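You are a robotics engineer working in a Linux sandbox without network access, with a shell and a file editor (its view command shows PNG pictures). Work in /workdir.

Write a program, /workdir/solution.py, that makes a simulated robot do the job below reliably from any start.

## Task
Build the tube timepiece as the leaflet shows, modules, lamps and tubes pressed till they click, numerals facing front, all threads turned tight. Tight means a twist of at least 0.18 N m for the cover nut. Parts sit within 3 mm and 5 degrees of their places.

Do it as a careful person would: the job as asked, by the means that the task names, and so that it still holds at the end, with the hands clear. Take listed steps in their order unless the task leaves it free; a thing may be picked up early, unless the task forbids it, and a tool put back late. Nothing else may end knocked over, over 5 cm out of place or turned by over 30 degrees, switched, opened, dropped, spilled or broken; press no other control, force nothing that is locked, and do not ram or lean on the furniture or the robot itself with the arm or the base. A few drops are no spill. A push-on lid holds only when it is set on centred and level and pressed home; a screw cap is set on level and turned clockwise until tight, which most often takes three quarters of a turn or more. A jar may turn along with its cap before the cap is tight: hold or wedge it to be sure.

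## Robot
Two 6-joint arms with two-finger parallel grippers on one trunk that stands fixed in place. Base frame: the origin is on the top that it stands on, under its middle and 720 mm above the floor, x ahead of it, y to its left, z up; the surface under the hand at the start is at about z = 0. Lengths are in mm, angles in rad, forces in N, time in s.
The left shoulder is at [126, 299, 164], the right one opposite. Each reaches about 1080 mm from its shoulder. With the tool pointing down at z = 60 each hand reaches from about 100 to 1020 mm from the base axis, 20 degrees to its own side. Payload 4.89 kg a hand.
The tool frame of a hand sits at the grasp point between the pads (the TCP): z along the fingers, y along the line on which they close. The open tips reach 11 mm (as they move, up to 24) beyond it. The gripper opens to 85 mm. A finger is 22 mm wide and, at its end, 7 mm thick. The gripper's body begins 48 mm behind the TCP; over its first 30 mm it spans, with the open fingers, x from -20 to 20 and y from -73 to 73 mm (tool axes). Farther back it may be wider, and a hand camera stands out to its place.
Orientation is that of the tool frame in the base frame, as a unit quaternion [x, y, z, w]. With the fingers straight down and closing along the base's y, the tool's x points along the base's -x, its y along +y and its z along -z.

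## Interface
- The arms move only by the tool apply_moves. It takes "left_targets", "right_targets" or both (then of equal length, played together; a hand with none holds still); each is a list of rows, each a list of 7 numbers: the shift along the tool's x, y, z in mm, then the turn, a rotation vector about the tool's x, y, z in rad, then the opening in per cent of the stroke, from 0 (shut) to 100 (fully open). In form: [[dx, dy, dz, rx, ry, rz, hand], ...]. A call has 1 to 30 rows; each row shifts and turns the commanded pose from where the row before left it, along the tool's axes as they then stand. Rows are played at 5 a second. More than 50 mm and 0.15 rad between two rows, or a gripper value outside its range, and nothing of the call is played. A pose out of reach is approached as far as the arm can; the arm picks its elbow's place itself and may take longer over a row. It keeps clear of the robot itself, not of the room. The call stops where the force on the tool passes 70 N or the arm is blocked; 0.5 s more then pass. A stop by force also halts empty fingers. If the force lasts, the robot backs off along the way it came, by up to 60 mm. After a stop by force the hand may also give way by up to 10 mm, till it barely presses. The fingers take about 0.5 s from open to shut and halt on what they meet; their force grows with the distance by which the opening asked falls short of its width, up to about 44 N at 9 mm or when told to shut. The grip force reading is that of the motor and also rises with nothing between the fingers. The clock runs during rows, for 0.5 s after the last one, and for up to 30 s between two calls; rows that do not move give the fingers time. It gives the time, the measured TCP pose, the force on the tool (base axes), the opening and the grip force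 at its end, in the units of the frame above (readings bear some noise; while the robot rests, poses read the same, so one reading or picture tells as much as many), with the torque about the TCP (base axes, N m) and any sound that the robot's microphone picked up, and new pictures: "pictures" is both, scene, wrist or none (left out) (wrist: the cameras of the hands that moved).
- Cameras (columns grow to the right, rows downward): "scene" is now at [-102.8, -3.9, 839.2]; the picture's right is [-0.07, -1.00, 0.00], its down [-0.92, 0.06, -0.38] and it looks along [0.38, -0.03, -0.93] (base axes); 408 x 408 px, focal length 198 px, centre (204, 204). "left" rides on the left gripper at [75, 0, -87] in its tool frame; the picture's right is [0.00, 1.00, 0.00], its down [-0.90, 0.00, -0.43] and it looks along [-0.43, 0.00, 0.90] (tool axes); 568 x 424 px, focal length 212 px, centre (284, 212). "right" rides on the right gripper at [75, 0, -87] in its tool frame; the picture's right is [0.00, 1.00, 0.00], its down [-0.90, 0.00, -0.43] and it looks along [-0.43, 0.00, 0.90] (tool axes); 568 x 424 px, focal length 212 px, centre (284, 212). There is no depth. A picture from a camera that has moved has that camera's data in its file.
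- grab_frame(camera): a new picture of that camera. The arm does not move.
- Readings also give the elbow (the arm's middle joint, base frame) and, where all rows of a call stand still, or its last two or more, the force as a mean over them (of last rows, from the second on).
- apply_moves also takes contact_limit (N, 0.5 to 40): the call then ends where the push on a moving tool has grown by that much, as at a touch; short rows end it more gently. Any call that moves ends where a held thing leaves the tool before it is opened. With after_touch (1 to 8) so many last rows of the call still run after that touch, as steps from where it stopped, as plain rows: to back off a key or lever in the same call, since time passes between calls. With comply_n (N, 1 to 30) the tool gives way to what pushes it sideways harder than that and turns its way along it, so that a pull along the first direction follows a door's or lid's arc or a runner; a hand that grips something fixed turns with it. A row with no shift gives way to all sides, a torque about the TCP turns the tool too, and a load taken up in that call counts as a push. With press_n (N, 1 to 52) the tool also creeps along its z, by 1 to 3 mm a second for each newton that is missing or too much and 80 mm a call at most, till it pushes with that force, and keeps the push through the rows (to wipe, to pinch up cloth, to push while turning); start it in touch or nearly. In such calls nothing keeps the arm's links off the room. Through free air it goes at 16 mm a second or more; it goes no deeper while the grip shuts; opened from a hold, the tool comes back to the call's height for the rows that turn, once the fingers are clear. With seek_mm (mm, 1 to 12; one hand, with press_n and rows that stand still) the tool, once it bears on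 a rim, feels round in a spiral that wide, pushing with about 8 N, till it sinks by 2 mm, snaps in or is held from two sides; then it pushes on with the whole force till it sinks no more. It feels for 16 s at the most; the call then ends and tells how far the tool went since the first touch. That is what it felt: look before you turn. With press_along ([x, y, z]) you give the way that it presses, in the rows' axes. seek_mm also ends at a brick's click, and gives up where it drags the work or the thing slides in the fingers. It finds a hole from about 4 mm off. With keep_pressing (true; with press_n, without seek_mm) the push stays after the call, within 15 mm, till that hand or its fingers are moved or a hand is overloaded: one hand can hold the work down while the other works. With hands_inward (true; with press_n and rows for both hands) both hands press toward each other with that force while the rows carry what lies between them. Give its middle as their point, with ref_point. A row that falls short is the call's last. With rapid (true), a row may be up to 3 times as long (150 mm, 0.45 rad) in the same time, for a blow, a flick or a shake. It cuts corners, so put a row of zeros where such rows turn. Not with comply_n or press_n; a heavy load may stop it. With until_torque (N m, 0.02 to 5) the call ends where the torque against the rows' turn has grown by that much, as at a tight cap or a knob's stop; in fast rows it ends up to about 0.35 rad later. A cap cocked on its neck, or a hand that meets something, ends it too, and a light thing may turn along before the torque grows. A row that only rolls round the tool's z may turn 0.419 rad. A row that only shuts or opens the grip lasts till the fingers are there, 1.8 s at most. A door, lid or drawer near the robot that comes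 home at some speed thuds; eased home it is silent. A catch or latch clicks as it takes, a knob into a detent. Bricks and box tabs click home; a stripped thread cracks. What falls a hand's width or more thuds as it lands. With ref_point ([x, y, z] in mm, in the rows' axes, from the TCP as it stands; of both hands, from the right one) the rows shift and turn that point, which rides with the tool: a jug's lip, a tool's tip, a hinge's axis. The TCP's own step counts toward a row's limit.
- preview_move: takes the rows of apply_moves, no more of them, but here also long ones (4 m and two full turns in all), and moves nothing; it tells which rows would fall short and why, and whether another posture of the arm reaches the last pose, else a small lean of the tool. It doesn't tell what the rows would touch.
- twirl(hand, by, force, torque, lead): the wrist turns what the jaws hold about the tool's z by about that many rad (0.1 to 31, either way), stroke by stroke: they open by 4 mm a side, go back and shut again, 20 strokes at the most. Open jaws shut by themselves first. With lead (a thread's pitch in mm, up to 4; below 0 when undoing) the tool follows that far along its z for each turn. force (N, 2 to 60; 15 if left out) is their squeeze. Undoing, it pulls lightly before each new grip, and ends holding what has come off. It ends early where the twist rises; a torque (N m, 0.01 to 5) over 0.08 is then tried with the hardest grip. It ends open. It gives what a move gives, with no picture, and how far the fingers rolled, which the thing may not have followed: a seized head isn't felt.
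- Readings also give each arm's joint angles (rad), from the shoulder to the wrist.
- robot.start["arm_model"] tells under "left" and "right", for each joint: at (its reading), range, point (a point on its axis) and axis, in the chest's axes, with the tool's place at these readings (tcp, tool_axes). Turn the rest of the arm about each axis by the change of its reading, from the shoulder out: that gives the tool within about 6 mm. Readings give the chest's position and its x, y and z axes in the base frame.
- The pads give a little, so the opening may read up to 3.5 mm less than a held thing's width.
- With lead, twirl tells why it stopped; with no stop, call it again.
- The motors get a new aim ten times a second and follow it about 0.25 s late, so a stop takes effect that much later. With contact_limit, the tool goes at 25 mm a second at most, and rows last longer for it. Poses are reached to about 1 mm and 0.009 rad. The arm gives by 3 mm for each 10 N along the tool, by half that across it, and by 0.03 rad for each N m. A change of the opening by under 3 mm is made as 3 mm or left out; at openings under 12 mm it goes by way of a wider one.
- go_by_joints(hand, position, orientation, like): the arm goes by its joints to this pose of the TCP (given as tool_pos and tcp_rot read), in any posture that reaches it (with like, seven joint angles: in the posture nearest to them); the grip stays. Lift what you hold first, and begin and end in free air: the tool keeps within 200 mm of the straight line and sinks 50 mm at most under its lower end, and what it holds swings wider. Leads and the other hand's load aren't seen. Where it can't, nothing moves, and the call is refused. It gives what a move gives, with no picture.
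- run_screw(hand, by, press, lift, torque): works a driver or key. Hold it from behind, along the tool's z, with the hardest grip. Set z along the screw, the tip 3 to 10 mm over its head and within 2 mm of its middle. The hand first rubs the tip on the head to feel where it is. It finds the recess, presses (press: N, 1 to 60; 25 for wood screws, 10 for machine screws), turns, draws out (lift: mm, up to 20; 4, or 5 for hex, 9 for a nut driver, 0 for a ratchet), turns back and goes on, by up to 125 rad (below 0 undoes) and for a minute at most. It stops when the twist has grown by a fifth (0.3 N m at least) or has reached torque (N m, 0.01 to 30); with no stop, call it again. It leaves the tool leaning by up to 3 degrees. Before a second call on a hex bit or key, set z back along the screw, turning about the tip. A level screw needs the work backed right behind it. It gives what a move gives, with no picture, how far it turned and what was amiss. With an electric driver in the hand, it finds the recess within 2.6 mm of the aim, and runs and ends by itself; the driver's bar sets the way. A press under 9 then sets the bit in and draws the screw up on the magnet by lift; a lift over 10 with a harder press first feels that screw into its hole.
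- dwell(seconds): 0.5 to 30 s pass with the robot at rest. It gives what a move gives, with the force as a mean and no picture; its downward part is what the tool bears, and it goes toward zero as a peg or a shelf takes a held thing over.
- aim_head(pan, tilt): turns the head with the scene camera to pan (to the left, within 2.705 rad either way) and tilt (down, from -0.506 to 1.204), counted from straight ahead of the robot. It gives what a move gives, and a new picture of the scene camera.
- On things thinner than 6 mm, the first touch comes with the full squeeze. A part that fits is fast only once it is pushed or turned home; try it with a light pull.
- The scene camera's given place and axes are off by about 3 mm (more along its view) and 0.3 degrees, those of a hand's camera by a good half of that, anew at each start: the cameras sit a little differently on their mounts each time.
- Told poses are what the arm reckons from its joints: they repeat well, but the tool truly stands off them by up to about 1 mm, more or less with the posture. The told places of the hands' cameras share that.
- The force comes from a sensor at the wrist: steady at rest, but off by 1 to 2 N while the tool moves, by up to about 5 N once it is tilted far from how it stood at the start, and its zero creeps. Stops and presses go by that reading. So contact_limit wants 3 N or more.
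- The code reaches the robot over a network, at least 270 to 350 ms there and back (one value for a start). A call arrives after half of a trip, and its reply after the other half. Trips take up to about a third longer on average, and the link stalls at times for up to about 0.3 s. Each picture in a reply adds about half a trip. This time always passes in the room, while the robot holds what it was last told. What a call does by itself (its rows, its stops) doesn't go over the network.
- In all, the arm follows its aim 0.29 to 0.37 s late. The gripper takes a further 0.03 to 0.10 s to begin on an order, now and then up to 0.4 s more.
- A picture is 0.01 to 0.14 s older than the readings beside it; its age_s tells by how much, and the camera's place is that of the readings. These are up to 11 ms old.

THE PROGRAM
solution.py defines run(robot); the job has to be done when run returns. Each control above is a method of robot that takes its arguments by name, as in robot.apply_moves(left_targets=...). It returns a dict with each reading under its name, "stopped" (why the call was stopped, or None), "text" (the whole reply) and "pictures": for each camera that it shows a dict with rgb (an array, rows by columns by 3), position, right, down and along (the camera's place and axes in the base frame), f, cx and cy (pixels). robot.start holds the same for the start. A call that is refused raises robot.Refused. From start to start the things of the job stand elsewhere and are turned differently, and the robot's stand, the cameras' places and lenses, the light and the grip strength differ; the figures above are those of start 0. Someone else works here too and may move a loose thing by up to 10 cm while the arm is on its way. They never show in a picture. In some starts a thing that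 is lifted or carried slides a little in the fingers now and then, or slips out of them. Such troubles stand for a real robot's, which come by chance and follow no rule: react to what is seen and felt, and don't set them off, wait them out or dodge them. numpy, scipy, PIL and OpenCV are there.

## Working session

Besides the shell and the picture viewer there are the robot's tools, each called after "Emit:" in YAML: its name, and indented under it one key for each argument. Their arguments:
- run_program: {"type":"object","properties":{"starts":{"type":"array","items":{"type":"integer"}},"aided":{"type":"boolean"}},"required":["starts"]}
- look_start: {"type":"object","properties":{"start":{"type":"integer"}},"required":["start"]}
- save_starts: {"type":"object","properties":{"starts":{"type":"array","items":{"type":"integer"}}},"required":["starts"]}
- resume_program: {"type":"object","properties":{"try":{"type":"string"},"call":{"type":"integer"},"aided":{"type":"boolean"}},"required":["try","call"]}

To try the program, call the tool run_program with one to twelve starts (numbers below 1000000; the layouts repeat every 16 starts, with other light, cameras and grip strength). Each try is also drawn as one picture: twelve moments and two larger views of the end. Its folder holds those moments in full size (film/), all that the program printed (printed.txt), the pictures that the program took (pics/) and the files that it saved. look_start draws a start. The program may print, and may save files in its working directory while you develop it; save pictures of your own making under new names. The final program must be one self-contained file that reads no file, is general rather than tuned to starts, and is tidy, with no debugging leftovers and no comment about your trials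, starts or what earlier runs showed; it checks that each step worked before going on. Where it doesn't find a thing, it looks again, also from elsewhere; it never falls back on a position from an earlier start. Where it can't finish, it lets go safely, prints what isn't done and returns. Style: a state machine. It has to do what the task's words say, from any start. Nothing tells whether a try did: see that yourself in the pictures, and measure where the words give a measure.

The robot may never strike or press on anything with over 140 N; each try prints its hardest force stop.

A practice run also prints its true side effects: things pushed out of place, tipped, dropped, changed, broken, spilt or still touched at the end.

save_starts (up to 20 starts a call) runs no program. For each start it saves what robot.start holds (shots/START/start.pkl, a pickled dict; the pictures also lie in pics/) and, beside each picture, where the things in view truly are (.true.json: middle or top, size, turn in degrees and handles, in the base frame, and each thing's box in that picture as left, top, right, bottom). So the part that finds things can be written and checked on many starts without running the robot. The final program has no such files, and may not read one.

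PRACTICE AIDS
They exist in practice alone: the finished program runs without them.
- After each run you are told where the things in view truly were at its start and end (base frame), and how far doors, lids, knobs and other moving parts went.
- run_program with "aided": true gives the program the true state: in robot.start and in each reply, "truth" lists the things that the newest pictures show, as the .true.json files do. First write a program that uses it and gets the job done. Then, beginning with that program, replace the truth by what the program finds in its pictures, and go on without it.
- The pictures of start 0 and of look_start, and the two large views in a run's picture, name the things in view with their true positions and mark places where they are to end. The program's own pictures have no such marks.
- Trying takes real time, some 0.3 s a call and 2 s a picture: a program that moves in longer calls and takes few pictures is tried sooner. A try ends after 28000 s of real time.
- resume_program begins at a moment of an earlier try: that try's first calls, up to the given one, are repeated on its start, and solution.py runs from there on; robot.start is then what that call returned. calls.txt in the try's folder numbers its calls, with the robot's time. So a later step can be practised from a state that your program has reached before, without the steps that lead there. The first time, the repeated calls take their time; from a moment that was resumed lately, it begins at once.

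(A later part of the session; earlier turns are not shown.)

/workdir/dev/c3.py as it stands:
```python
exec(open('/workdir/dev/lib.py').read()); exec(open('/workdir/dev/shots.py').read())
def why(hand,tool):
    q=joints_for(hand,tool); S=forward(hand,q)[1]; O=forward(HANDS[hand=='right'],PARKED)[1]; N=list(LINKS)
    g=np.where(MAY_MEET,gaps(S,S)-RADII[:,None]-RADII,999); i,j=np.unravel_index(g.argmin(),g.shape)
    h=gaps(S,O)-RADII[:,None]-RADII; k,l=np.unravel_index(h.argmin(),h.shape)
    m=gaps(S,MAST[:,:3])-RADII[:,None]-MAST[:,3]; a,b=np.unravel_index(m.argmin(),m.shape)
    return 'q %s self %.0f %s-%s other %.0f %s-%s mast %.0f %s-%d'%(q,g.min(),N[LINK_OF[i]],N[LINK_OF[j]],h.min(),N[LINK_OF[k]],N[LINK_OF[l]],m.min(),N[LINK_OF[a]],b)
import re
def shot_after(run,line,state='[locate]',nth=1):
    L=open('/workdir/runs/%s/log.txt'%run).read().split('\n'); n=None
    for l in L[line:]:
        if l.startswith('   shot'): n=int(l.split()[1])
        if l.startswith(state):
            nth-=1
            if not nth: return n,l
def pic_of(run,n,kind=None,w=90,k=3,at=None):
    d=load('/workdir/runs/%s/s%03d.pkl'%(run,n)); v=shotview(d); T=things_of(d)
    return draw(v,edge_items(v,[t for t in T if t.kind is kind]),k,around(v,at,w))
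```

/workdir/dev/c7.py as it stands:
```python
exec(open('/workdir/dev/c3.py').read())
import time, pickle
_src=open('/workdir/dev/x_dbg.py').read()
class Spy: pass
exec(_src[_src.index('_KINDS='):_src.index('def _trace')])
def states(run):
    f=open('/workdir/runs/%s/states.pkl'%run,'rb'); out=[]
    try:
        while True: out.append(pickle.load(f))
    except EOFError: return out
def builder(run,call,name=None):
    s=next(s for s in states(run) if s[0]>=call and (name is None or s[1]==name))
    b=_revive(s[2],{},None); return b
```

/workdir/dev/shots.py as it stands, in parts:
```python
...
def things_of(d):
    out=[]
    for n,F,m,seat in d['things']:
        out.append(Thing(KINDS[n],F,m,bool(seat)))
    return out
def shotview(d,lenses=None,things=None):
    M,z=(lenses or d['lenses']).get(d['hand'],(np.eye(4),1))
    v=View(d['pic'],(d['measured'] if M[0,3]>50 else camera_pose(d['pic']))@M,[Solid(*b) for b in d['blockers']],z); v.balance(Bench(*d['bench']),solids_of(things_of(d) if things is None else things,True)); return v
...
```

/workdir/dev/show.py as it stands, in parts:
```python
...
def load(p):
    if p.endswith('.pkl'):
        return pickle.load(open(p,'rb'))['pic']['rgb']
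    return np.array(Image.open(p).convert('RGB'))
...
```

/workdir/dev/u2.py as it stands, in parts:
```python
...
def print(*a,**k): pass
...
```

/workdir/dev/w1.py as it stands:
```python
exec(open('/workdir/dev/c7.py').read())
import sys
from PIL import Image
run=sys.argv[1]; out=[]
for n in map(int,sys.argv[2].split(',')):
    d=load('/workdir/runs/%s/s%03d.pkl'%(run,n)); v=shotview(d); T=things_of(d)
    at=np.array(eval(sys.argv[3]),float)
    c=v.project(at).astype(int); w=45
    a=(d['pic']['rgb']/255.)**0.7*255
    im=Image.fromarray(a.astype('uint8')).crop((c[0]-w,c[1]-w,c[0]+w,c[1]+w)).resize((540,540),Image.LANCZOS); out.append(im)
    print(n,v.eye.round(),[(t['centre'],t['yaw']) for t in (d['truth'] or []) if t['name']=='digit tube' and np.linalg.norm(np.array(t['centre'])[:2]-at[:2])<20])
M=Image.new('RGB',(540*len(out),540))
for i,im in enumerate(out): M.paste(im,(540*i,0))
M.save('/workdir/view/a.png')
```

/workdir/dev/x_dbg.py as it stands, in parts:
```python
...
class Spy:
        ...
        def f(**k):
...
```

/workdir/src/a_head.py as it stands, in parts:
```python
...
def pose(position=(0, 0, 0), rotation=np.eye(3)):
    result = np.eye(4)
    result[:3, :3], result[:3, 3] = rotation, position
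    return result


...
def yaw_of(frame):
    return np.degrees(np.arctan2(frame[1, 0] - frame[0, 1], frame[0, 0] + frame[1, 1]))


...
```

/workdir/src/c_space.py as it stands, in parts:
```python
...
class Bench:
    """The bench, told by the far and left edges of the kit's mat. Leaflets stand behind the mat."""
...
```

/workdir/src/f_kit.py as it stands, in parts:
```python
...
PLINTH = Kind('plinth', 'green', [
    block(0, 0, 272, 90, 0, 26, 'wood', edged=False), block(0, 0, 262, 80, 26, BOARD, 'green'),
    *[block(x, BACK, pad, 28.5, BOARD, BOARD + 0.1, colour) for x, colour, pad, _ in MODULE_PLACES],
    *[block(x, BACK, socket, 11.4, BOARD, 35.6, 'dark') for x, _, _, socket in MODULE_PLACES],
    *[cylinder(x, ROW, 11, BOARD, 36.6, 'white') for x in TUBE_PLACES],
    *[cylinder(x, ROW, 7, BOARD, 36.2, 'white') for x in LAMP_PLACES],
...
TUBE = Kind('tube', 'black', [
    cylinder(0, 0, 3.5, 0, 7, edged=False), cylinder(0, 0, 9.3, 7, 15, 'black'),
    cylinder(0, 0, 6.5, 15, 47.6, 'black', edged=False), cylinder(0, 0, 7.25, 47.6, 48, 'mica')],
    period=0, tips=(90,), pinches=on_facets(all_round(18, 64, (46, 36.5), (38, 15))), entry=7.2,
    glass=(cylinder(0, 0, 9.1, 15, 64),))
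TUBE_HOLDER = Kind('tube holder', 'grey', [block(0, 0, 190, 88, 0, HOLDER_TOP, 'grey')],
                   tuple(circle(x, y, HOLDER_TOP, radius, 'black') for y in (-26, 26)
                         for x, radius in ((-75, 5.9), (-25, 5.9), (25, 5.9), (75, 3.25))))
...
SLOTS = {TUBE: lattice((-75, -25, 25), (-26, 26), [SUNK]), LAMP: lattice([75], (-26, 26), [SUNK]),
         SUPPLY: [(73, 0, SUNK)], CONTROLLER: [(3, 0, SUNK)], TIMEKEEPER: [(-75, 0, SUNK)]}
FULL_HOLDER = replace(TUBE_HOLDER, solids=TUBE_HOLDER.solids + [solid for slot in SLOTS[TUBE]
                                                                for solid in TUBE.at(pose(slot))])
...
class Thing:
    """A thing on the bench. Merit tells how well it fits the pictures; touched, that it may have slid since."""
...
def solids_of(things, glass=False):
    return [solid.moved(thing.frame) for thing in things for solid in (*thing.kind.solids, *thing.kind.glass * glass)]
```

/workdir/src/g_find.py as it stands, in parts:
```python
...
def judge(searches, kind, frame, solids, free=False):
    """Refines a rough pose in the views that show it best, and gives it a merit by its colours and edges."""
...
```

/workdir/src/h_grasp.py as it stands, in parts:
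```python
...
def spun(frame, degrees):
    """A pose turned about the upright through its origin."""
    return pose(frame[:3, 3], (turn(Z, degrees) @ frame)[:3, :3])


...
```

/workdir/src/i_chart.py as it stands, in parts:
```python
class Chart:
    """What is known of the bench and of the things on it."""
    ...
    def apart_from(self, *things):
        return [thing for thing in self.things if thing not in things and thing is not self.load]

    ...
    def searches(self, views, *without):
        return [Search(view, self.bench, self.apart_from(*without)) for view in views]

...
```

```bash
cd /workdir && cat src/j_cell.py; sed -n 1,120p src/e_see.py
```

```text
# ---------------------------------------------------------------- the robot at its bench

NEAR, WIDE = 170.0, 330.0


@dataclass
class Shot:
    """A picture of a hand's camera, with how the robot stood."""
    hand: str
    picture: dict
    tool: np.ndarray
    blockers: list


class Cell:
    """The robot, with what it has learnt of its cameras and of the bench."""

    def __init__(self, robot):
        self.robot, self.chart = robot, None
        self.arms = {hand: Arm(robot, hand) for hand in HANDS}
        self.lenses = {hand: self.told_lens(hand) for hand in HANDS}
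        self.arm, self.parked, self.shunned = self.arms[HANDS[0]], set(), []

    @property
    def joints(self):
        return {hand: arm.joints for hand, arm in self.arms.items()}

    def told_lens(self, hand):
        """A hand camera's pose in the tool's frame and its zoom, before calibration."""
        return inverse(told_pose(self.robot.start, hand)) @ camera_pose(self.robot.start['pictures'][hand]), 1.0

    def planner(self, hand, *without):
        other = PARKED if self.parked else self.arms[HANDS[hand == 'right']].joints
        solids = solids_of(self.chart.apart_from(*without), glass=True)
        shunned = [joints for whose, joints in self.shunned if whose == hand and joints is not None]
        return Planner(hand, other, self.chart.bench, solids, self.chart.floor, shunned)

    def way(self, arm, stops, load=None, *without):
        """A free way to the first of the stops, such that the robot itself accepts it and the further stops.

        Postures at which this fails are shunned from then on.
        """
        for _ in range(5):
            planner = self.planner(arm.hand, *without)
            escape = planner.escape(arm.aim, arm.opening, load)
            path = planner.route([arm.aim, *escape][-1], stops[0], arm.opening, load)
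            balk = stops[0] if path is None else arm.balks_at(escape + path, stops[1:])
            if balk is None:
                return escape + path
            print('      balk',arm.hand,'no route' if path is None else 'refused',balk[:3,3],joints_for(arm.hand,balk),np.round(planner.room(balk,arm.opening,load)))  #D
            self.shunned.append((arm.hand, joints_for(arm.hand, balk, slack=0.3)))
            if any(distance(balk, stop) + angle_between(balk, stop) < 15 for stop in stops):
                break
        raise Blocked(f'no free way for the {arm.hand} arm')

    def travel(self, arm, *stops):
        """Goes to the first of the stops; with a part in hand, at half the speed."""
        path = self.way(arm, stops, self.chart.load_points)
        if self.chart.load:
            path = [tool for start, goal in zip([arm.aim, *path], path) for tool in straight(start, goal, 23.5, 8.1)]
        arm.follow(path)

    def withdraw(self, hand, height):
        """Feels its way up and in from where a hand may hang: behind the back wall or over the neighbour's bench."""
        arm = self.arms[hand]
        if arm.aim[2, 3] < height:
            arm.feel(shifted(arm.aim, (height + 1 - arm.aim[2, 3]) * Z), 10, 5)
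        if arm.play(self.planner(hand).escape(arm.aim, arm.opening), contact_limit=10):
            raise Trouble(f'the {hand} hand met something')

    def park(self, hand):
        if hand not in self.parked:
            try:
                self.travel(self.arms[hand], forward(hand, PARKED)[0])
            except Blocked:
                raise Trouble(f'the {hand} arm cannot stand up') from None
            self.parked.add(hand)

    def go(self, hand, tool, *beyond):
        """Takes this hand to a pose through free air, with the other arm parked, if it can go on from there."""
        self.park(HANDS[hand == 'right'])
        self.arm = self.arms[hand]
        self.parked.discard(hand)
        self.travel(self.arm, on_grid(tool), *beyond)
        self.arm.settle(on_grid(tool))

    def overview(self, pan):
        picture = self.robot.aim_head(pan=pan, tilt=1.15)['pictures']['scene']
        return View(picture, camera_pose(picture), robot_solids(self.joints))

    def shoot(self):
        arm = self.arm
        arm.rest(pictures='wrist')
        if self.chart.load:
            self.chart.load.frame = arm.measured @ self.chart.held
        fingers = [solid.moved(arm.measured) for solid in hand_solids(arm.gap)]
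        return Shot(arm.hand, arm.reply['pictures'][arm.hand], arm.measured,
                    robot_solids(self.joints, arm.hand) + fingers)

    def view(self, shot):
        mount, zoom = self.lenses[shot.hand]
        view = View(shot.picture, shot.tool @ mount, shot.blockers, zoom)
        view.balance(self.chart.bench, solids_of(self.chart.things, glass=True))
        return view

    def vantages(self, hands, target, reach, slant, dislike):
        """Free poses from which a hand's camera sees the target, the most fitting first."""
        options = []
        for hand, azimuth, lean, stretch in itertools.product(hands, range(0, 360, 15), (0, 12, -12, 24, -20, 36),
                                                              (1, 1.2, 1.5)):
            aside = np.clip(slant + lean, 12, 27)
            tool = turn(Z, azimuth) @ DOWN @ turn(Y, aside - slant - lean)
            ray = reach * stretch * carry(turn(Y, -aside), Z)
            tool = shifted(tool, target - carry(tool, CAMERA + ray))
            q = joints_for(hand, tool)
            if q is not None:
                effort = 5 * np.abs(q - self.arms[hand].joints).max() + 15 * (hand in self.parked)
                options.append((abs(lean) + 60 * (stretch - 1) + effort + dislike(carry(tool, CAMERA)), hand, tool))
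        planners = {hand: self.planner(hand) for hand in hands}
        for _, hand, tool in sorted(options, key=lambda option: option[0]):
            own, things = planners[hand].room(tool, self.arms[hand].opening, self.chart.load_points)
            if own > 10 and things > 18 and planners[hand].sees(tool, target):
                yield hand, tool

    def look_at(self, target, reach=NEAR, slant=20, earlier=(), side=None, hands=HANDS):
        """A picture of the target, or None. It is taken slant degrees from overhead, from a given side if
        there is one, and else from another direction than the earlier cameras."""
        def dislike(eye):
            ways = [(other - target) / np.linalg.norm(other - target) for other in (eye, *earlier)]
            if side is not None:
                return abs(wrap(np.degrees(np.arctan2(ways[0][1], ways[0][0])) - side))
            return sum(3 * max(40 - np.degrees(np.arccos(min(ways[0] @ way, 1))), 0) for way in ways[1:])

        hands = [self.arm.hand] if self.chart.load else hands
        for hand, tool in itertools.islice(self.vantages(hands, np.array(target, float), reach, slant, dislike), 3):
            try:
                self.go(hand, tool)
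                return self.shoot()
            except Trouble as trouble:
                print(f'{trouble}; trying another place to look from')
        return None

    def measure_afresh(self, host):
        """Looks at the plinth or the holder from up to three sides, till it shows well."""
        host.touched, eyes = True, []
        while host.touched and len(eyes) < 3 and (shot := self.look_at(host.middle, 220, 20, eyes)):
            eyes.append(shot.picture['position'])
            self.chart.measure(host, self.view(shot), afresh=True)
        if host.touched:
            raise Trouble(f'the {host.kind.name} does not show')

    def calibrate(self, hand):
        """Learns how a hand's camera sits on its mount from several pictures of the plinth."""
        plinth, shots, places = self.chart.plinth, [], []
        for place, reach, slant in ((0, 300, 10), (-50, NEAR, 30), (50, NEAR, 30), (0, 210, 35)):
            eyes = [shot.picture['position'] for shot in shots]
            if shot := self.look_at(carry(plinth.frame, (place, 0, BOARD)), reach, slant, eyes, hands=[hand]):
                plinth.touched = True
                self.chart.measure(plinth, self.view(shot), afresh=True)
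                if not plinth.touched:
                    shots.append(shot)
                    places.append(plinth.frame[:2, 3])
        if len(shots) < 3:
            raise Trouble(f'the {hand} camera gets no view of the plinth')
        self.fit_lens(hand, shots, places)
        return shots

    def fit_lens(self, hand, shots, places):
        """Shifts the camera so that the places at which it sees the plinth agree, then fits it to all the edges."""
        plinth, (mount, zoom) = self.chart.plinth, self.lenses[hand]
        terms = np.vstack([np.hstack([np.eye(2), -shot.tool[:2, :2]]) for shot in shots] + [0.3 * np.eye(4)[2:]])
        x, y, *shift = np.linalg.lstsq(terms, np.append(places, (0, 0)), rcond=None)[0]
        mount, zoom = self.lenses[hand] = shifted(mount, (*shift, 0)), zoom
        plinth.frame = upright(x, y, 0, yaw_of(plinth.frame))
        for reaches in ((6, 4, 3), (3, 2, 1.25)):
            sights = [(view, visible_edges(view, PLINTH, plinth.frame),
                       lambda p, camera=view.frame: np.diag([1 + p[9] / 100, 1 + p[9] / 100, 1, 1])
                       @ inverse(camera @ nudge(p)) @ plinth.frame @ upright(p[6], p[7], 0, p[8]))
                      for view in map(self.view, shots)]
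            p, share = register(sights, (2, 2, 3.5, 0.25, 0.25, 0.25, 3, 3, 1, 0.3), reaches)
            mount, zoom = self.lenses[hand] = mount @ nudge(p), zoom * (1 + p[9] / 100)
            plinth.frame = plinth.frame @ upright(p[6], p[7], 0, p[8])
        print(hand, 'lens', mount[:3, 3]-CAMERA, np.degrees(Rotation.from_matrix((inverse(self.told_lens(hand)[0])@mount)[:3, :3]).as_rotvec()), '%.4f %.2f'%(zoom, share), plinth.frame[:2,3],'%.2f'%yaw_of(plinth.frame))  #D
        if share < 0.4:
            self.lenses[hand] = self.told_lens(hand)
            raise Trouble(f'the pictures of the {hand} camera do not agree')


# ---------------------------------------------------------------- measuring with pictures

@dataclass
class Paint:
    """A colour as bands of hue, saturation and brightness, and the way it differs from its surroundings."""
    hue: tuple = (-999, 999)
    saturation: tuple = (-1, 9)
    brightness: tuple = (-9, 9)
    tint: tuple = (0, 0, 0)


LIGHTER, DARKER = (0.3, 0.5, 0.2), (-0.3, -0.5, -0.2)
PAINTS = {
    'any': Paint(),
    'white': Paint(saturation=(-1, 0.11), brightness=(-0.55, 9), tint=LIGHTER),
    'grey': Paint(saturation=(-1, 0.115), brightness=(-1.25, -0.2)),
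    'mica': Paint(saturation=(-1, 0.13), brightness=(-0.9, 9)),
    'metal': Paint(saturation=(-1, 0.13), brightness=(-1.4, 9)),
    'dark': Paint(saturation=(-1, 0.3), brightness=(-9, -1.15)),
    'black': Paint(brightness=(-9, -1.0), tint=DARKER),
    'red': Paint((-16, 25), (0.3, 9), tint=(0.7, -0.7, -0.5)),
    'purple': Paint((48, 88), (0.28, 9), tint=(0.3, -1.1, 0.6)),
    'blue': Paint((104, 142), (0.38, 9), tint=(-0.9, -0.2, 0.8)),
    'green': Paint((-172, -135), (0.35, 9), tint=(-0.9, 0.9, -0.2)),
    'orange': Paint((-50, -18), (0.26, 9), (-1.1, 9), (0.9, -0.2, -0.8)),
    'brass': Paint((-92, -54), (0.24, 9), tint=(0.7, 0.3, -1.1)),
    'wood': Paint((-70, 15), (0.08, 0.6)),
    'cream': Paint((-100, -55), (0.1, 0.25), (-0.6, 9), (1.0, 0.5, -1.2))}
MAT_TONE, BENCH_TONE = np.array([-0.12, 0.12, -0.3]), np.array([-0.01, -0.01, 0.13])


def tones(image):
    """Red against green, blue against green, and brightness, all as logarithms."""
    red, green, blue = np.moveaxis(np.log(image + 6), -1, 0)
    return np.stack([red - green, blue - green, (red + green + blue) / 3], axis=-1)


def within(values, band, softness):
    return np.clip(np.minimum(values - band[0], band[1] - values) / softness + 0.5, 0, 1)


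def camera_pose(picture):
    left, _, right = np.linalg.svd(np.column_stack([picture['right'], picture['down'], picture['along']]))
    return pose(picture['position'], left @ right)


def outline(points, tangents, outward, colour):
    """Edge samples, one to a row: place, direction, the way out, and how the inside differs in colour."""
    return np.hstack(np.broadcast_arrays(points, tangents, outward, np.array(PAINTS[colour].tint, float)))


def moved_edges(edges, frame):
    return np.hstack([carry(frame, edges[:, :3]), edges[:, 3:6] @ frame[:3, :3].T,
                      edges[:, 6:9] @ frame[:3, :3].T, edges[:, 9:]])


def segment(start, end, outward, colour):
    start, end = np.array(start, float), np.array(end, float)
    length = np.linalg.norm(end - start)
    count = int(length / (1.2 + length / 120))
    shares = (np.arange(count)[:, None] + 1) / (count + 1)
    return outline(start + shares * (end - start), (end - start) / length, outward, colour)


def circle(x, y, z, radius, colour, middle=0.0, span=180.0):
    count = int(np.radians(2 * span) * radius / 1.2)
    angles = np.radians(middle + span * (2 * np.arange(count) + 1 - count) / max(count, 1))
    out = np.column_stack([np.cos(angles), np.sin(angles), 0 * angles])
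    return outline((x, y, z) + radius * out, np.cross(Z, out), out, colour)


def silhouette(solid, eye):
    """The edges along which a solid stands out against what is behind it."""
    eye, half, edges = carry(inverse(solid.frame), eye), np.array(solid.half), [np.zeros((0, 12))]
    if solid.radius:
        bearing = np.degrees(np.arctan2(eye[1], eye[0]))
        span = np.degrees(np.arccos(min(solid.radius / (np.hypot(*eye[:2]) + 1e-9), 1)))
        for z in (half[2], -half[2]):
            arc = (bearing + 180, 180 - span) if eye[2] * np.sign(z) > half[2] else (bearing, span)
            edges.append(circle(0, 0, z, solid.radius, solid.colour, *arc))
        for angle in np.radians([bearing + span, bearing - span] if span else []):
            out = np.array([np.cos(angle), np.sin(angle), 0])
            edges.append(segment(solid.radius * out - half * Z, solid.radius * out + half * Z, out, solid.colour))
    else:
        for (a, b, along), (i, j) in itertools.product([(X, Y, Z), (Y, Z, X), (Z, X, Y)], lattice((1, -1), (1, -1))):
            if (eye @ a * i > half @ a) != (eye @ b * j > half @ b):
                middle, out = half * (i * a + j * b), i * a + j * b
                edges.append(segment(middle - half * along, middle + half * along, out, solid.colour))
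    return moved_edges(np.vstack(edges), solid.frame)


def fill(image, pixels, value):
    hull = cv2.convexHull(np.round(16 * np.clip(pixels, -3e4, 3e4)).astype(np.int32))
    cv2.fillConvexPoly(image, hull, value, shift=4)


def hand_solids(gap):
    """The gripper in the tool's frame, a little too large, for telling what it hides."""
    tip, solids = tip_reach(gap), [block(0, 0, 42, 110, -110, -58), block(0, 0, 30, 90, -60, -49)]
    for side in (1, -1):
        for length, width, bottom, top in ((23, 8, tip - 14, tip + 0.5), (23, 15, tip - 39, tip - 10),
                                           (32, 30, -70, tip - 40)):
            solids.append(block(0, side * (gap + width - 0.6) / 2, length, width, bottom, top))
        solids.append(rod(*np.array([(0, side * (gap / 2.3 + 23), tip - 48), (0, side * 62, -56)]), 11))
    return solids


def rod(start, end, radius):
    axis = (end - start) / np.linalg.norm(end - start)
    frame = pose((start + end) / 2, Rotation.align_vectors([axis], [Z])[0].as_matrix())
    return Solid(frame, (radius, radius, np.linalg.norm(end - start) / 2 + radius), radius)


def robot_solids(joints, looking=None):
    """The mast and both arms, but for the hand whose camera is looking."""
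    solids = [cylinder(0, 0, 48, 0, 60), block(-30, 0, 160, 60, 60, 100), rod(MAST[3, :3], MAST[-6, :3], 32)]
    for hand in HANDS:
        spheres = forward(hand, joints[hand])[1]
```

```bash
cd /workdir && cat > dev/w2.py <<'EOF'
exec(open('/workdir/dev/c7.py').read())
import sys
run=sys.argv[1]
for n in map(int,sys.argv[2].split(',')):
    d=load('/workdir/runs/%s/s%03d.pkl'%(run,n))
    print(n,'t',d['t'])
    print('  true',[(t['name'][:7],t['centre'],t['yaw']) for t in (d['truth'] or []) if 'tube' in t['name']])
    print('  chart',[(k[:6],f[:3,3].round(1),round(yaw_of(f))) for k,f,m,s in d['things'] if 'tube' in k and not s])
EOF
python3 dev/w2.py 071_start13 8,71,88,125,131; sed -n 176,184p runs/071_start13/log.txt | cut -c1-200; sed -n 44p runs/071_start13/log.txt
```

```text
8 t 117.8
  true [('digit t', [334.0, 367.0, 39.0], -86.0), ('digit t', [386.0, 371.0, 39.0], -51.0), ('digit t', [338.0, 317.0, 39.0], -106.0), ('digit t', [389.0, 321.0, 39.0], -76.0), ('digit t', [341.0, 267.0, 39.0], -126.0), ('digit t', [393.0, 271.0, 39.0], -71.0), ('tube ho', [365.0, 294.0, 7.0], -86.0)]
  chart []
71 t 1214.5
  true [('digit t', [334.0, 367.0, 39.0], -87.0), ('digit t', [386.0, 370.0, 39.0], -52.0), ('digit t', [338.0, 317.0, 39.0], -107.0), ('digit t', [389.0, 321.0, 39.0], -77.0), ('digit t', [341.0, 267.0, 39.0], -127.0), ('digit t', [393.0, 271.0, 39.0], -72.0), ('tube ho', [365.0, 294.0, 7.0], -87.0)]
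  chart [('tube h', array([366.4, 292.7,   0. ]), 93), ('tube', array([393.7, 269.1,   7. ]), 93), ('tube', array([341.8, 266.4,   7. ]), 93), ('tube', array([391.1, 319.1,   7. ]), 93), ('tube', array([339.1, 316.3,   7. ]), 93)]
88 t 1463.3
  true [('digit t', [334.0, 367.0, 39.0], -87.0), ('digit t', [386.0, 370.0, 39.0], -52.0), ('digit t', [210.0, 19.0, 62.0], 76.0), ('digit t', [389.0, 321.0, 39.0], -77.0), ('digit t', [254.0, 189.0, 62.0], 77.0), ('digit t', [393.0, 271.0, 39.0], -72.0), ('tube ho', [365.0, 294.0, 7.0], -87.0)]
  chart [('tube h', array([366.4, 292.7,   0. ]), 93), ('tube', array([393.7, 269.1,   7. ]), 93), ('tube', array([389.4, 319.9,   7. ]), 93)]
125 t 1867.8
  true [('digit t', [334.0, 367.0, 39.0], -87.0), ('digit t', [386.0, 370.0, 39.0], -52.0), ('digit t', [221.0, 35.0, 62.0], 80.0), ('digit t', [396.0, 219.0, 93.0], -146.0), ('digit t', [259.0, 206.0, 62.0], 79.0), ('digit t', [393.0, 271.0, 39.0], -72.0), ('tube ho', [365.0, 294.0, 7.0], -87.0)]
  chart [('tube h', array([366.4, 292.7,   0. ]), 93), ('tube', array([393.7, 269.1,   7. ]), 93), ('tube', array([396.6, 219.3,  62.3]), 93)]
131 t 1910.5
  true [('digit t', [335.0, 367.0, 39.0], -87.0), ('digit t', [386.0, 370.0, 39.0], -52.0), ('digit t', [221.0, 35.0, 62.0], 80.0), ('digit t', [396.0, 221.0, 50.0], -145.0), ('digit t', [259.0, 206.0, 62.0], 79.0), ('digit t', [393.0, 271.0, 39.0], -72.0)]
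  chart [('tube h', array([365.2, 294. ,   0.2]), 94), ('tube', array([393.7, 269.1,   7. ]), 93), ('tube', array([395.6, 220.8,  18.7]), 94)]
[check] t 543.1 call 258 cpu 0.9 
   shot 39 right t 549.3 [370.  42.  78.] yaw 165 lean 1
   shot 40 right t 556.6 [365.  40.  78.] yaw 60 lean 1
      cover 0.73 [367.  43.  14.] y92 t0
      again 0.66
the tube is no longer where it was
the tube is no longer where it was
      lamp [339. 230.  35.] 0.67(z7 t0 y0) 0.60(z6 t90 y36) 0.61(z20 t90 y27)
[locate] t 556.6 call 266 cpu 6.6 cover [367.06  42.66  12.  ] y92 t0 m0.73
[survey] t 136.6 call 63 cpu 26.2 plinth [215. 108.   0.] y76 t0 m0.70; tube hol [366. 293.   0.] y93 t0 m0.67; tube [396. 219.   7.] y93 t0 m0.00; tube [344. 216.   7.] y93 t0 m0.00; tube [394. 269.   7.] y93 t0 m0.00; tube [342. 266.   7.] y93 t0 m0.00; tube [391. 319.   7.] y93 t0 m0.00; tube [339. 316.   7.] y93 t0 m0.00; cover [367.  43.  12.] y93 t0 m0.81; cover re [367.  43.   0.] y93 t0 m0.00; supply m [ 322. -306.    7.] y-100 t0 m0.71; controll [ 332. -237.    7.] y-99 t0 m0.71; timekeep [ 344. -160.    7.] y-98 t0 m0.72; nut [ 212. -222.    0.] y0 t0 m0.79; nut [ 191. -372.    0.] y0 t0 m0.61; spacer [ 369. -450.   -0.] y0 t0 m0.79; spacer [ 229. -297.   -0.] y0 t0 m0.57; module h [ 335. -234.    0.] y-100 t0 m0.00
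```

```bash
cd /workdir && python3 dev/w1.py 071_start13 125,129,131 "(395,220,14)"; sed -n 120,274p src/e_see.py
```

```text
125 [412. 291. 210.] [([396.0, 219.0, 93.0], -146.0)]
129 [366. 369. 213.] []
131 [411. 294. 166.] [([396.0, 221.0, 50.0], -145.0)]
        spheres = forward(hand, joints[hand])[1]
        solids.append(cylinder(*spheres[0, :2], 77, 0, 50))
        for link in range(1, list(LINKS).index('gripper') if hand == looking else len(LINKS)):
            solids.append(rod(*spheres[LINK_OF == link][[0, -1]], RADII[LINK_OF == link][0] + 6))
    return solids


class View:
    """A picture with the pose of its camera and the parts of the robot that stand in its way."""

    def __init__(self, picture, frame, blockers=(), zoom=1.0):
        self.image = cv2.GaussianBlur(picture['rgb'].astype(np.float32), (0, 0), 0.55)
        self.focal, self.centre = zoom * picture['f'], np.array([picture['cx'], picture['cy']]) - 0.5
        self.frame, self.blockers = frame, list(blockers)
        self.clear = ~self.covered(self.blockers)
        self.tones, self.paints = tones(cv2.GaussianBlur(self.image, (0, 0), 0.5)), {}

    @property
    def eye(self):
        return self.frame[:3, 3]

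    def pixels(self, in_camera):
        return self.centre + self.focal * in_camera[..., :2] / np.maximum(in_camera[..., 2:], 1e-3)

    def project(self, points):
        return self.pixels(carry(inverse(self.frame), points))

    def ground(self, pixels, height):
        """Where the rays through these pixels meet a level plane."""
        flat = (np.asarray(pixels, float) - self.centre) / self.focal
        rays = np.concatenate([flat, np.ones_like(flat[..., :1])], axis=-1) @ self.frame[:3, :3].T
        return self.eye + rays * (height - self.eye[2]) / np.minimum(rays[..., 2:], -1e-3)

    def inside(self, pixels, margin=3):
        size = np.array(self.image.shape[1::-1]) - 1
        return np.all((pixels > margin) & (pixels < size - margin), axis=-1)

    def scale(self, point):
        """Pixels to the millimetre at this point."""
        return self.focal / max(carry(inverse(self.frame), point)[2], 20)

    def sample(self, pixels):
        where = np.moveaxis(pixels[..., ::-1], -1, 0)
        return np.stack([ndimage.map_coordinates(self.image[..., channel], where, order=1, mode='nearest')
                         for channel in range(3)], axis=-1)

    def look_up(self, layer, points):
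        """The values of a layer over the picture at these points, and zero outside of the picture."""
        where = np.moveaxis(self.project(points)[..., ::-1], -1, 0)
        return ndimage.map_coordinates(layer.astype(np.float32), where, order=1)

    def covered(self, solids, margin=0):
        """The pixels that these solids cover."""
        mask = np.zeros(self.image.shape[:2], np.uint8)
        for solid in solids:
            points = carry(inverse(self.frame), solid.corners())
            if points[:, 2].min() < 5:
                points = carry(inverse(self.frame), solid.points())
            if np.any(points[:, 2] > 5):
                fill(mask, self.pixels(points[points[:, 2] > 5]), 1)
        return cv2.dilate(mask, np.ones((2 * margin + 1,) * 2, np.uint8)) > 0

    def balance(self, bench, solids):
        """Takes out the cast and brightness of the picture by the bare mat and bench in it."""
        pixels = np.argwhere((self.clear & ~self.covered(solids, 2))[::5, ::5])[:, ::-1] * 5
        points = self.ground(pixels, 0)
        off = self.tones[pixels[:, 1], pixels[:, 0]] - np.where(bench.on_mat(points)[:, None], MAT_TONE, BENCH_TONE)
        bare = bench.holds(points, -25)
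        self.tones = self.tones - np.median(off[bare] if bare.sum() > 30 else off, axis=0).astype(np.float32)

    def paint(self, colour):
        """How well each pixel agrees with a colour, from 0 to 1."""
        if colour not in self.paints:
            paint, (red, blue, brightness) = PAINTS[colour], np.moveaxis(self.tones, -1, 0)
            saturation = np.hypot(red, blue)
            self.paints[colour] = np.minimum.reduce([
                within(np.degrees(np.arctan2(blue, red)), paint.hue, 10), within(brightness, paint.brightness, 0.25),
                within(saturation, paint.saturation, 0.01 + 0.25 * saturation), self.clear]).astype(np.float32)
        return self.paints[colour]

    def shows(self, points, solids=(), margin=0.6):
        """Which points are in the picture with nothing in the way."""
        seen = self.inside(self.project(points))
        clutter, rays = Clutter([*self.blockers, *solids], hollow=True), self.eye - points
        lengths = np.linalg.norm(rays, axis=1)
        travelled = np.full(len(points), 2.5)
        for _ in range(45):
            open_ = np.flatnonzero(seen & (travelled < lengths - 25))
            if not len(open_):
                break
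            room = clutter.distances(points[open_] + rays[open_] * (travelled / lengths)[open_, None])
            seen[open_] = room > np.minimum(margin, 0.1 * travelled[open_] - 0.3)
            travelled[open_] += np.maximum(room, 1.2)
        return seen

    def across(self, edges, relative):
        """The edges' pixels and their outward normals in the picture."""
        points = carry(relative, edges[:, :3])
        pixels = self.pixels(points)
        along = self.pixels(points + 0.1 * edges[:, 3:6] @ relative[:3, :3].T) - pixels
        out = self.pixels(points + 0.1 * edges[:, 6:9] @ relative[:3, :3].T) - pixels
        normals = along[:, ::-1] * (1, -1) / (np.linalg.norm(along, axis=1, keepdims=True) + 1e-9)
        return pixels, normals * np.where((normals * out).sum(1, keepdims=True) < 0, -1, 1)

    def contrast(self, pixels, normals, tints):
        """How strongly the picture steps across each row of edge samples, in the way that its tint asks."""
        inner, outer = self.sample(pixels - 0.6 * normals), self.sample(pixels + 0.6 * normals)
        step = (inner - outer) / ((inner + outer).mean((-1, -2), keepdims=True) / 2 + 25)
        return np.where(np.any(tints != 0, axis=-1), (step * tints).sum(-1), np.sqrt((step ** 2).mean(-1)))

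    def match(self, edges, relative, reach):
        """Looks across each edge sample for the step in the picture: its pixel, normal and weight."""
        pixels, normals = self.across(edges, relative)
        offsets = np.arange(-reach - 0.25, reach + 0.3, 0.25)
        response = self.contrast(pixels[:, None] + offsets[:, None] * normals[:, None], normals[:, None],
                                 edges[:, None, 9:])
        middle, before, after = response[:, 1:-1], response[:, :-2], response[:, 2:]
        peaks = np.where((middle >= before) & (middle > after), middle, 0)
        best = np.argmax(np.minimum(peaks, 0.25 + 0.1 * peaks) * np.exp(-0.5 * (offsets[1:-1] / reach) ** 2), axis=1)
        rows = np.arange(len(edges))
        low, top, high = before[rows, best], middle[rows, best], after[rows, best]
        shift = offsets[best + 1] + np.clip(0.125 * (low - high) / np.minimum(low - 2 * top + high, -1e-6), -0.2, 0.2)
        return pixels + shift[:, None] * normals, normals, np.clip((peaks[rows, best] - 0.025) / 0.08, 0, 1)


def nudge(params):
    """A small motion from three shifts in mm and three turns in degrees."""
    return pose(params[:3], Rotation.from_rotvec(np.radians(params[3:6])).as_matrix())


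def register(sights, spreads, reaches=(3.0, 2.0, 1.25)):
    """Fits parameters so that edges fall on the steps in the pictures.

    A sight is a view, its edges and a function from the parameters to the edges' frame as the camera
    has it. Spreads say how far each parameter may be expected to stray from zero. Returns the
    parameters and the share of edges that were found in place.
    """
    spreads = np.array(spreads, float)
    params, free = np.zeros(len(spreads)), np.flatnonzero(spreads)
    prior = np.diag(spreads[free] ** -2.0)
    for reach in reaches:
        matches = [view.match(edges, relative(params), reach) for view, edges, relative in sights]
        strengths = np.concatenate([strength for _, _, strength in matches])

        def misses(guess):
            return np.concatenate([((view.pixels(carry(relative(guess), edges[:, :3])) - found) * normals).sum(1)
                                   for (view, edges, relative), (found, normals, _) in zip(sights, matches)])

        for tolerance in (reach / 2, reach / 3, reach / 4):
            miss = misses(params)
            slopes = np.column_stack([(misses(params + 0.01 * np.eye(len(params))[i]) - miss) / 0.01 for i in free])
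            weights = strengths / (1 + (miss / tolerance) ** 2) / 0.6 ** 2
            normal = slopes.T @ (slopes * weights[:, None]) + prior
            params[free] -= np.linalg.solve(normal, slopes.T @ (weights * miss) + prior @ params[free])
    return params, float(np.mean((np.abs(misses(params)) < 0.7) & (strengths > 0.25)))
```

View /workdir/view/a.png

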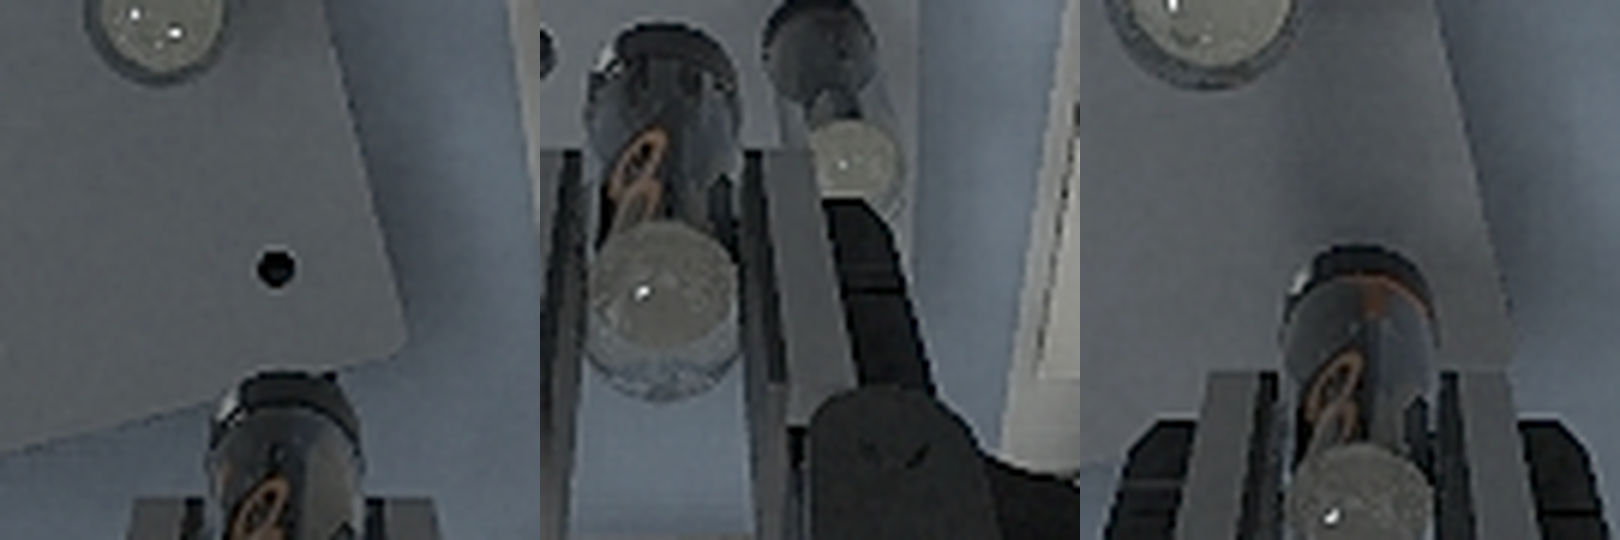

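```bash
cd /workdir && sed -n 1,44p runs/071_start13/log.txt | cut -c1-170 | grep -E "shot|lamp|survey|prepare" ; cat dev/shots.py; cat dev/lib.py | head -40
```

```text
[prepare] t 13.7 call 10 cpu 0.6 
   shot 0 left t 41.0 [202.  95. 233.] yaw -135 lean 2
   shot 1 left t 49.7 [179.  59. 122.] yaw 0 lean 3
   shot 2 left t 55.5 [208. 167. 122.] yaw -30 lean 3
   shot 3 left t 64.1 [224.  74. 125.] yaw 105 lean 8
   shot 4 left t 71.6 [257. 362. 235.] yaw 180 lean 2
   shot 5 left t 78.8 [276. 116. 235.] yaw 75 lean 2
   shot 6 right t 102.7 [232.  98. 233.] yaw -30 lean 2
   shot 7 right t 109.9 [191.  41. 121.] yaw 60 lean 3
   shot 8 right t 117.8 [248. 150. 121.] yaw 165 lean 3
   shot 9 right t 123.6 [253.  69. 114.] yaw 135 lean 20
   shot 10 right t 130.3 [ 268. -144.  235.] yaw 105 lean 2
   shot 11 right t 136.6 [ 279. -405.  235.] yaw 60 lean 2
      lamp [399. 223.  35.] 0.00(z7 t0 y0) 0.00(z6 t90 y135) 0.04(z20 t90 y136)
      lamp [394. 277.  35.] 0.00(z6 t90 y-46) 0.05(z20 t90 y-45)
      lamp [346. 220.  35.] 0.00(z7 t0 y0) 0.00(z6 t90 y150) 0.23(z20 t90 y132)
      lamp [401. 232.  35.] 0.00(z7 t0 y0) 0.03(z20 t90 y-121) 0.04(z6 t90 y-131)
      lamp [341. 377.  35.] 0.08(z6 t90 y-24)
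      lamp [347. 231.  35.] 0.00(z7 t0 y0)
      lamp [395. 378.  35.] 0.16(z6 t90 y-179)
      lamp [398. 217.  35.] 0.00(z6 t90 y75) 0.06(z20 t90 y59) 0.00(z7 t0 y0)
      lamp [388. 382.  35.] 0.10(z6 t90 y110)
      lamp [344. 213.  35.] 0.00(z7 t0 y0) 0.00(z6 t90 y-45) 0.09(z20 t90 y-9)
      lamp [343. 385.  35.] 0.13(z6 t90 y-50)
      lamp [335. 372.  35.] 0.17(z6 t90 y-44) 0.22(z20 t90 y-44)
[survey] t 136.6 call 63 cpu 26.2 plinth [215. 108.   0.] y76 t0 m0.70; tube hol [366. 293.   0.] y93 t0 m0.67; tube [396. 219.   7.] y93 t0 m0.00; tube [344. 216.   7.] 
exec(open('/workdir/dev/truth.py').read())
KINDS={k.name:k for k in (PLINTH,COVER,TUBE_HOLDER,MODULE_HOLDER,COVER_REST,*MODULES,NUT,SPACER,LAMP,TUBE)}
def rundir(s): return sorted(glob.glob('/workdir/runs/*_start%d'%s))[-1] if isinstance(s,int) else '/workdir/runs/'+s
def things_of(d):
    out=[]
    for n,F,m,seat in d['things']:
        out.append(Thing(KINDS[n],F,m,bool(seat)))
    return out
def shotview(d,lenses=None,things=None):
    M,z=(lenses or d['lenses']).get(d['hand'],(np.eye(4),1))
    v=View(d['pic'],(d['measured'] if M[0,3]>50 else camera_pose(d['pic']))@M,[Solid(*b) for b in d['blockers']],z); v.balance(Bench(*d['bench']),solids_of(things_of(d) if things is None else things,True)); return v
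def shots(s): return [load(f) for f in sorted(glob.glob(rundir(s)+'/s[0-9]*.pkl'))]
def edge_items(v,things,col=(255,255,0)): return [(carry(t.frame,visible_edges(v,t.kind,t.frame,solids_of([o for o in things if o is not t]))[:,:3]),col) for t in things]
import glob,pickle,sys,json,os
for f in sorted(glob.glob('/workdir/src/*.py')): exec(compile(open(f).read(),f,'exec'))
np.set_printoptions(precision=2,suppress=True,linewidth=200)
def save(name,im): cv2.imwrite('/workdir/view/'+name+'.png',np.ascontiguousarray(np.clip(im,0,255).astype(np.uint8)[...,::-1]))
MOUNT0=pose((75,0,-87),np.array([[0,-np.cos(.4443),-np.sin(.4443)],[1,0,0],[0,-np.sin(.4443),np.cos(.4443)]]))
def load(p): return pickle.load(open(p,'rb'))
def draw(view,items,k=3,crop=None,g=0.7,rot=True):
    im=(255*(np.clip(view.image,0,255)/255)**g).astype(np.uint8); im=cv2.resize(im,None,fx=k,fy=k,interpolation=cv2.INTER_CUBIC)
    for P,col in items:
        for x,y in ((view.project(P)+.5)*k-.5):
            if 0<=x<im.shape[1]-1 and 0<=y<im.shape[0]-1: im[int(y+.5),int(x+.5)]=col
    if crop is not None:
        x0,y0,x1,y1=[int(c*k) for c in crop]; P=400*k; im=np.pad(im,((P,P),(P,P),(0,0)))[max(y0+P,0):y1+P,max(x0+P,0):x1+P]
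    return im[::-1,::-1] if rot else im
def tile(ims,c):
    H=max(i.shape[0] for i in ims); W=max(i.shape[1] for i in ims)
    ims=[np.pad(i,((0,H-i.shape[0]),(0,W-i.shape[1]),(0,0))) for i in ims]
    while len(ims)%c: ims.append(np.zeros_like(ims[0]))
    return np.vstack([np.hstack(ims[i:i+c]) for i in range(0,len(ims),c)])
def around(view,p,w,h=None):
    c=view.project(np.array(p,float)); h=h or w; x,y=int(c[0]),int(c[1]); return (x-w,y-h,x+w,y+h)
```

```bash
cd /workdir && cat dev/truth.py | head -30; ls -d runs/*/ | sed 's/_start.*//' | sort | uniq -c | awk '{printf "%s:%s ", $2,$1}'; echo; for r in runs/0[4-7]*_start*; do [ -f $r/s011.pkl ] && echo $r; done | sed 's/_start.*//' | uniq -c | awk '{printf "%s:%s ", $2,$1}'; df -h /workdir | tail -1
```

```text
exec(open('/workdir/dev/d1.py').read().split("if __name__=='__main__':\n  for")[0])
KIND={v:k for k,v in NAMES.items()}
BENCH={0:(440,470),1:(438,424),2:(438,676),3:(440,520),4:(438,470),5:(438,470),6:(390,474),7:(438,472),8:(385,424),9:(440,472),10:(390,922),11:(438,470),12:(440,472),13:(440,472),14:(440,472),15:(390,422)}
def true_things(s,L=None):
    L=L or layout(s); out=[]; H=holder_from(L); out.append(Thing(TUBE_HOLDER,H))
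    for t in L:
        k=KIND.get(t['name'])
        if not k: continue
        x,y,z=t['centre']
        if k is PLINTH: F=upright(x,y,0,t['yaw'])
        elif t['tilt'] and k is LAMP: F=upright(x,y,0,t['yaw'])@k.lying(90)
        elif t['tilt'] and k is TIMEKEEPER: F=upright(x,y,0,t['yaw'])@k.lying(36)
        elif t['tilt']: F=upright(x,y,z,t['yaw'])@turn(Y,12)@pose(-k.middle)
        else: F=upright(x,y,{COVER:12,TUBE:7,LAMP:7}.get(k,7 if k in MODULES and z>14 else 0),t['yaw'])
        out.append(Thing(k,F))
        if k is COVER: out.append(Thing(COVER_REST,upright(x,y,0,t['yaw'])))
    M=[t for t in out if t.kind in MODULES and abs(t.frame[2,3]-7)<.01]
    m=M[0]; out.append(Thing(MODULE_HOLDER,shifted(m.frame@pose(({SUPPLY:-72,CONTROLLER:5,TIMEKEEPER:82}[m.kind],0,0)),-7*Z)))
    if s==2: out.append(Thing(LAMP,H@pose((75,26,7))))
    if s==10: out.append(Thing(NUT,upright(330,520,0)))
    return out
runs/041:1 runs/042:1 runs/043:1 runs/044:1 runs/045:10 runs/046:8 runs/047:12 runs/048:12 runs/049:10 runs/050:4 runs/051:12 runs/052:12 runs/056:1 runs/057:1 runs/058:12 runs/059:12 runs/060:1 runs/061:12 runs/062:8 runs/063:12 runs/064:12 runs/065:12 runs/066:6 runs/067:12 runs/068:3 runs/069:4 runs/070:12 runs/071:12 
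runs/045:10 runs/046:8 runs/050:4 runs/051:12 runs/052:11 runs/058:12 runs/059:12 runs/061:12 runs/062:8 runs/063:12 runs/064:12 runs/066:6 runs/068:3 runs/069:4 runs/070:12 runs/071:12 /dev/vda        252G   19G   63G  24% /
```

```bash
cd /workdir && cat > dev/w3.py <<'EOF'
exec(open('/workdir/dev/c7.py').read())
import sys,re
from multiprocessing import Pool
def survey_views(run):
    L=open('/workdir/runs/%s/log.txt'%run).read().split('\n'); ns=[]
    for l in L:
        if l.startswith('   shot'): ns.append(int(l.split()[1]))
        if l.startswith('[survey]'): break
    d=load('/workdir/runs/%s/s%03d.pkl'%(run,ns[-1]+1)); T=things_of(d)
    pl=[t for t in T if t.kind is PLINTH]
    views=[shotview(load('/workdir/runs/%s/s%03d.pkl'%(run,n)),d['lenses'],pl) for n in ns]
    c=Chart(Bench(*d['bench'])); c.things=pl
    return c,views,T
def one(run):
    try:
        c,views,T=survey_views(run)
    except Exception as e: return run,str(e)
    H=[t for t in T if t.kind is TUBE_HOLDER]
    if not H: return run,'none'
    F=H[0].frame
    S=c.searches(views); so=solids_of(c.apart_from())
    out=[]
    for kind in (FULL_HOLDER,):
        out+=[judge(S,kind,f,so).merit for f in (F,spun(F,180))]
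    ends=[]
    for f in (F,spun(F,180)):
        tubes=[Thing(TUBE,f@pose(s)) for s in SLOTS[TUBE]]
        allt=solids_of([Thing(TUBE_HOLDER,f)])
        ends.append([judge(S,TUBE,t.frame,so+allt+solids_of([o for o in tubes if o is not t])).merit for t in tubes[:2]])
    return run,np.round(out,2),np.round(ends,2).tolist(),F[:2,3].round()
if __name__=='__main__':
    runs=[r.split('/')[-1] for p in sys.argv[1:] for r in sorted(glob.glob('/workdir/runs/%s'%p))]
    with Pool(2) as p:
        for r in p.imap(one,runs): print(*r,flush=True)
EOF
time OMP_NUM_THREADS=1 python3 dev/w3.py '071_*' '070_*' '064_*' '063_*' 2>&1 | grep -v "^   " | cut -c1-120
```

```text
071_start1 [0.79 0.71] [[0.72, 0.7], [0.1, 0.09]] [337. 264.]
071_start13 [0.64 0.66] [[0.07, 0.1], [0.74, 0.55]] [366. 293.]
071_start14 [0.77 0.7 ] [[0.62, 0.7], [0.15, 0.13]] [310. 337.]
071_start170 [0.85 0.76] [[0.79, 0.79], [0.13, 0.1]] [191. 758.]
071_start175 [0.81 0.72] [[0.68, 0.65], [0.1, 0.16]] [221. 297.]
071_start181 [0.74 0.69] [[0.55, 0.64], [0.17, 0.18]] [270. 231.]
071_start183 [0.76 0.7 ] [[0.7, 0.72], [0.08, 0.08]] [358. 306.]
071_start187 [0.66 0.6 ] [[0.52, 0.51], [0.04, 0.07]] [345. 331.]
071_start2 [0.77 0.66] [[0.78, 0.82], [0.08, 0.11]] [267. 499.]
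071_start4 [0.74 0.66] [[0.61, 0.72], [0.1, 0.15]] [306. 298.]
071_start6 [0.79 0.71] [[0.6, 0.7], [0.05, 0.07]] [249. 333.]
071_start9 [0.77 0.71] [[0.69, 0.78], [0.06, 0.15]] [284. 242.]
070_start170 [0.85 0.75] [[0.83, 0.8], [0.05, 0.08]] [191. 758.]
070_start172 [0.85 0.77] [[0.82, 0.7], [0.2, 0.11]] [320. 339.]
070_start175 [0.78 0.7 ] [[0.64, 0.6], [0.09, 0.2]] [222. 297.]
070_start181 [0.77 0.73] [[0.56, 0.7], [0.17, 0.2]] [271. 231.]
070_start182 [0.72 0.72] [[0.55, 0.54], [0.03, 0.11]] [250. 334.]
070_start183 [0.75 0.71] [[0.64, 0.67], [0.1, 0.07]] [357. 306.]
070_start184 [0.69 0.63] [[0.64, 0.65], [0.07, 0.1]] [310. 300.]
070_start185 [0.84 0.75] [[0.82, 0.87], [0.14, 0.21]] [283. 242.]
070_start186 [0.86 0.76] [[0.83, 0.86], [0.09, 0.12]] [192. 758.]
070_start187 [0.7  0.62] [[0.58, 0.66], [0.11, 0.08]] [345. 332.]
070_start188 [0.75 0.69] [[0.66, 0.71], [0.13, 0.1]] [321. 339.]
070_start189 [0.72 0.69] [[0.59, 0.66], [0.09, 0.15]] [366. 293.]
064_start141 [0.79 0.73] [[0.8, 0.81], [0.14, 0.13]] [366. 293.]
064_start142 [0.78 0.71] [[0.53, 0.71], [0.14, 0.2]] [309. 338.]
064_start143 [0.78 0.69] [[0.66, 0.63], [0.12, 0.15]] [223. 297.]
064_start144 [0.77 0.69] [[0.66, 0.66], [0.16, 0.12]] [331. 348.]
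064_start145 [0.83 0.73] [[0.74, 0.83], [0.09, 0.1]] [337. 264.]
064_start146 [0.77 0.66] [[0.61, 0.79], [0.11, 0.07]] [267. 499.]
064_start147 [0.72 0.67] [[0.62, 0.86], [0.07, 0.13]] [340. 378.]
064_start148 [0.79 0.71] [[0.57, 0.78], [0.06, 0.13]] [306. 298.]
064_start152 [0.76 0.69] [[0.62, 0.68], [0.11, 0.07]] [312. 300.]
064_start154 [0.86 0.76] [[0.79, 0.86], [0.07, 0.12]] [192. 757.]
064_start155 [0.81 0.7 ] [[0.71, 0.73], [0.08, 0.11]] [344. 333.]
064_start156 [0.79 0.71] [[0.77, 0.7], [0.07, 0.1]] [320. 339.]
063_start129 [0.76 0.7 ] [[0.73, 0.78], [0.08, 0.12]] [337. 265.]
063_start130 [0.77 0.69] [[0.61, 0.75], [0.1, 0.07]] [268. 499.]
063_start131 [0.81 0.72] [[0.62, 0.71], [0.08, 0.1]] [339. 381.]
063_start132 [0.7  0.65] [[0.51, 0.51], [0.09, 0.15]] [307. 298.]
063_start133 [0.77 0.72] [[0.47, 0.63], [0.16, 0.19]] [271. 231.]
063_start134 [0.71 0.7 ] [[0.53, 0.62], [0.07, 0.07]] [250. 334.]
063_start135 [0.75 0.68] [[0.68, 0.81], [0.07, 0.12]] [359. 306.]
063_start136 [0.72 0.65] [[0.58, 0.6], [0.09, 0.08]] [311. 300.]
063_start137 [0.77 0.68] [[0.7, 0.75], [0.15, 0.08]] [283. 242.]
063_start138 [0.85 0.76] [[0.7, 0.83], [0.05, 0.04]] [193. 758.]
063_start139 [0.7  0.64] [[0.6, 0.57], [0.05, 0.09]] [345. 331.]
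063_start140 [0.77 0.69] [[0.64, 0.8], [0.07, 0.08]] [320. 339.]
real	0m49.006s
user	1m23.103s
sys	0m10.605s
```

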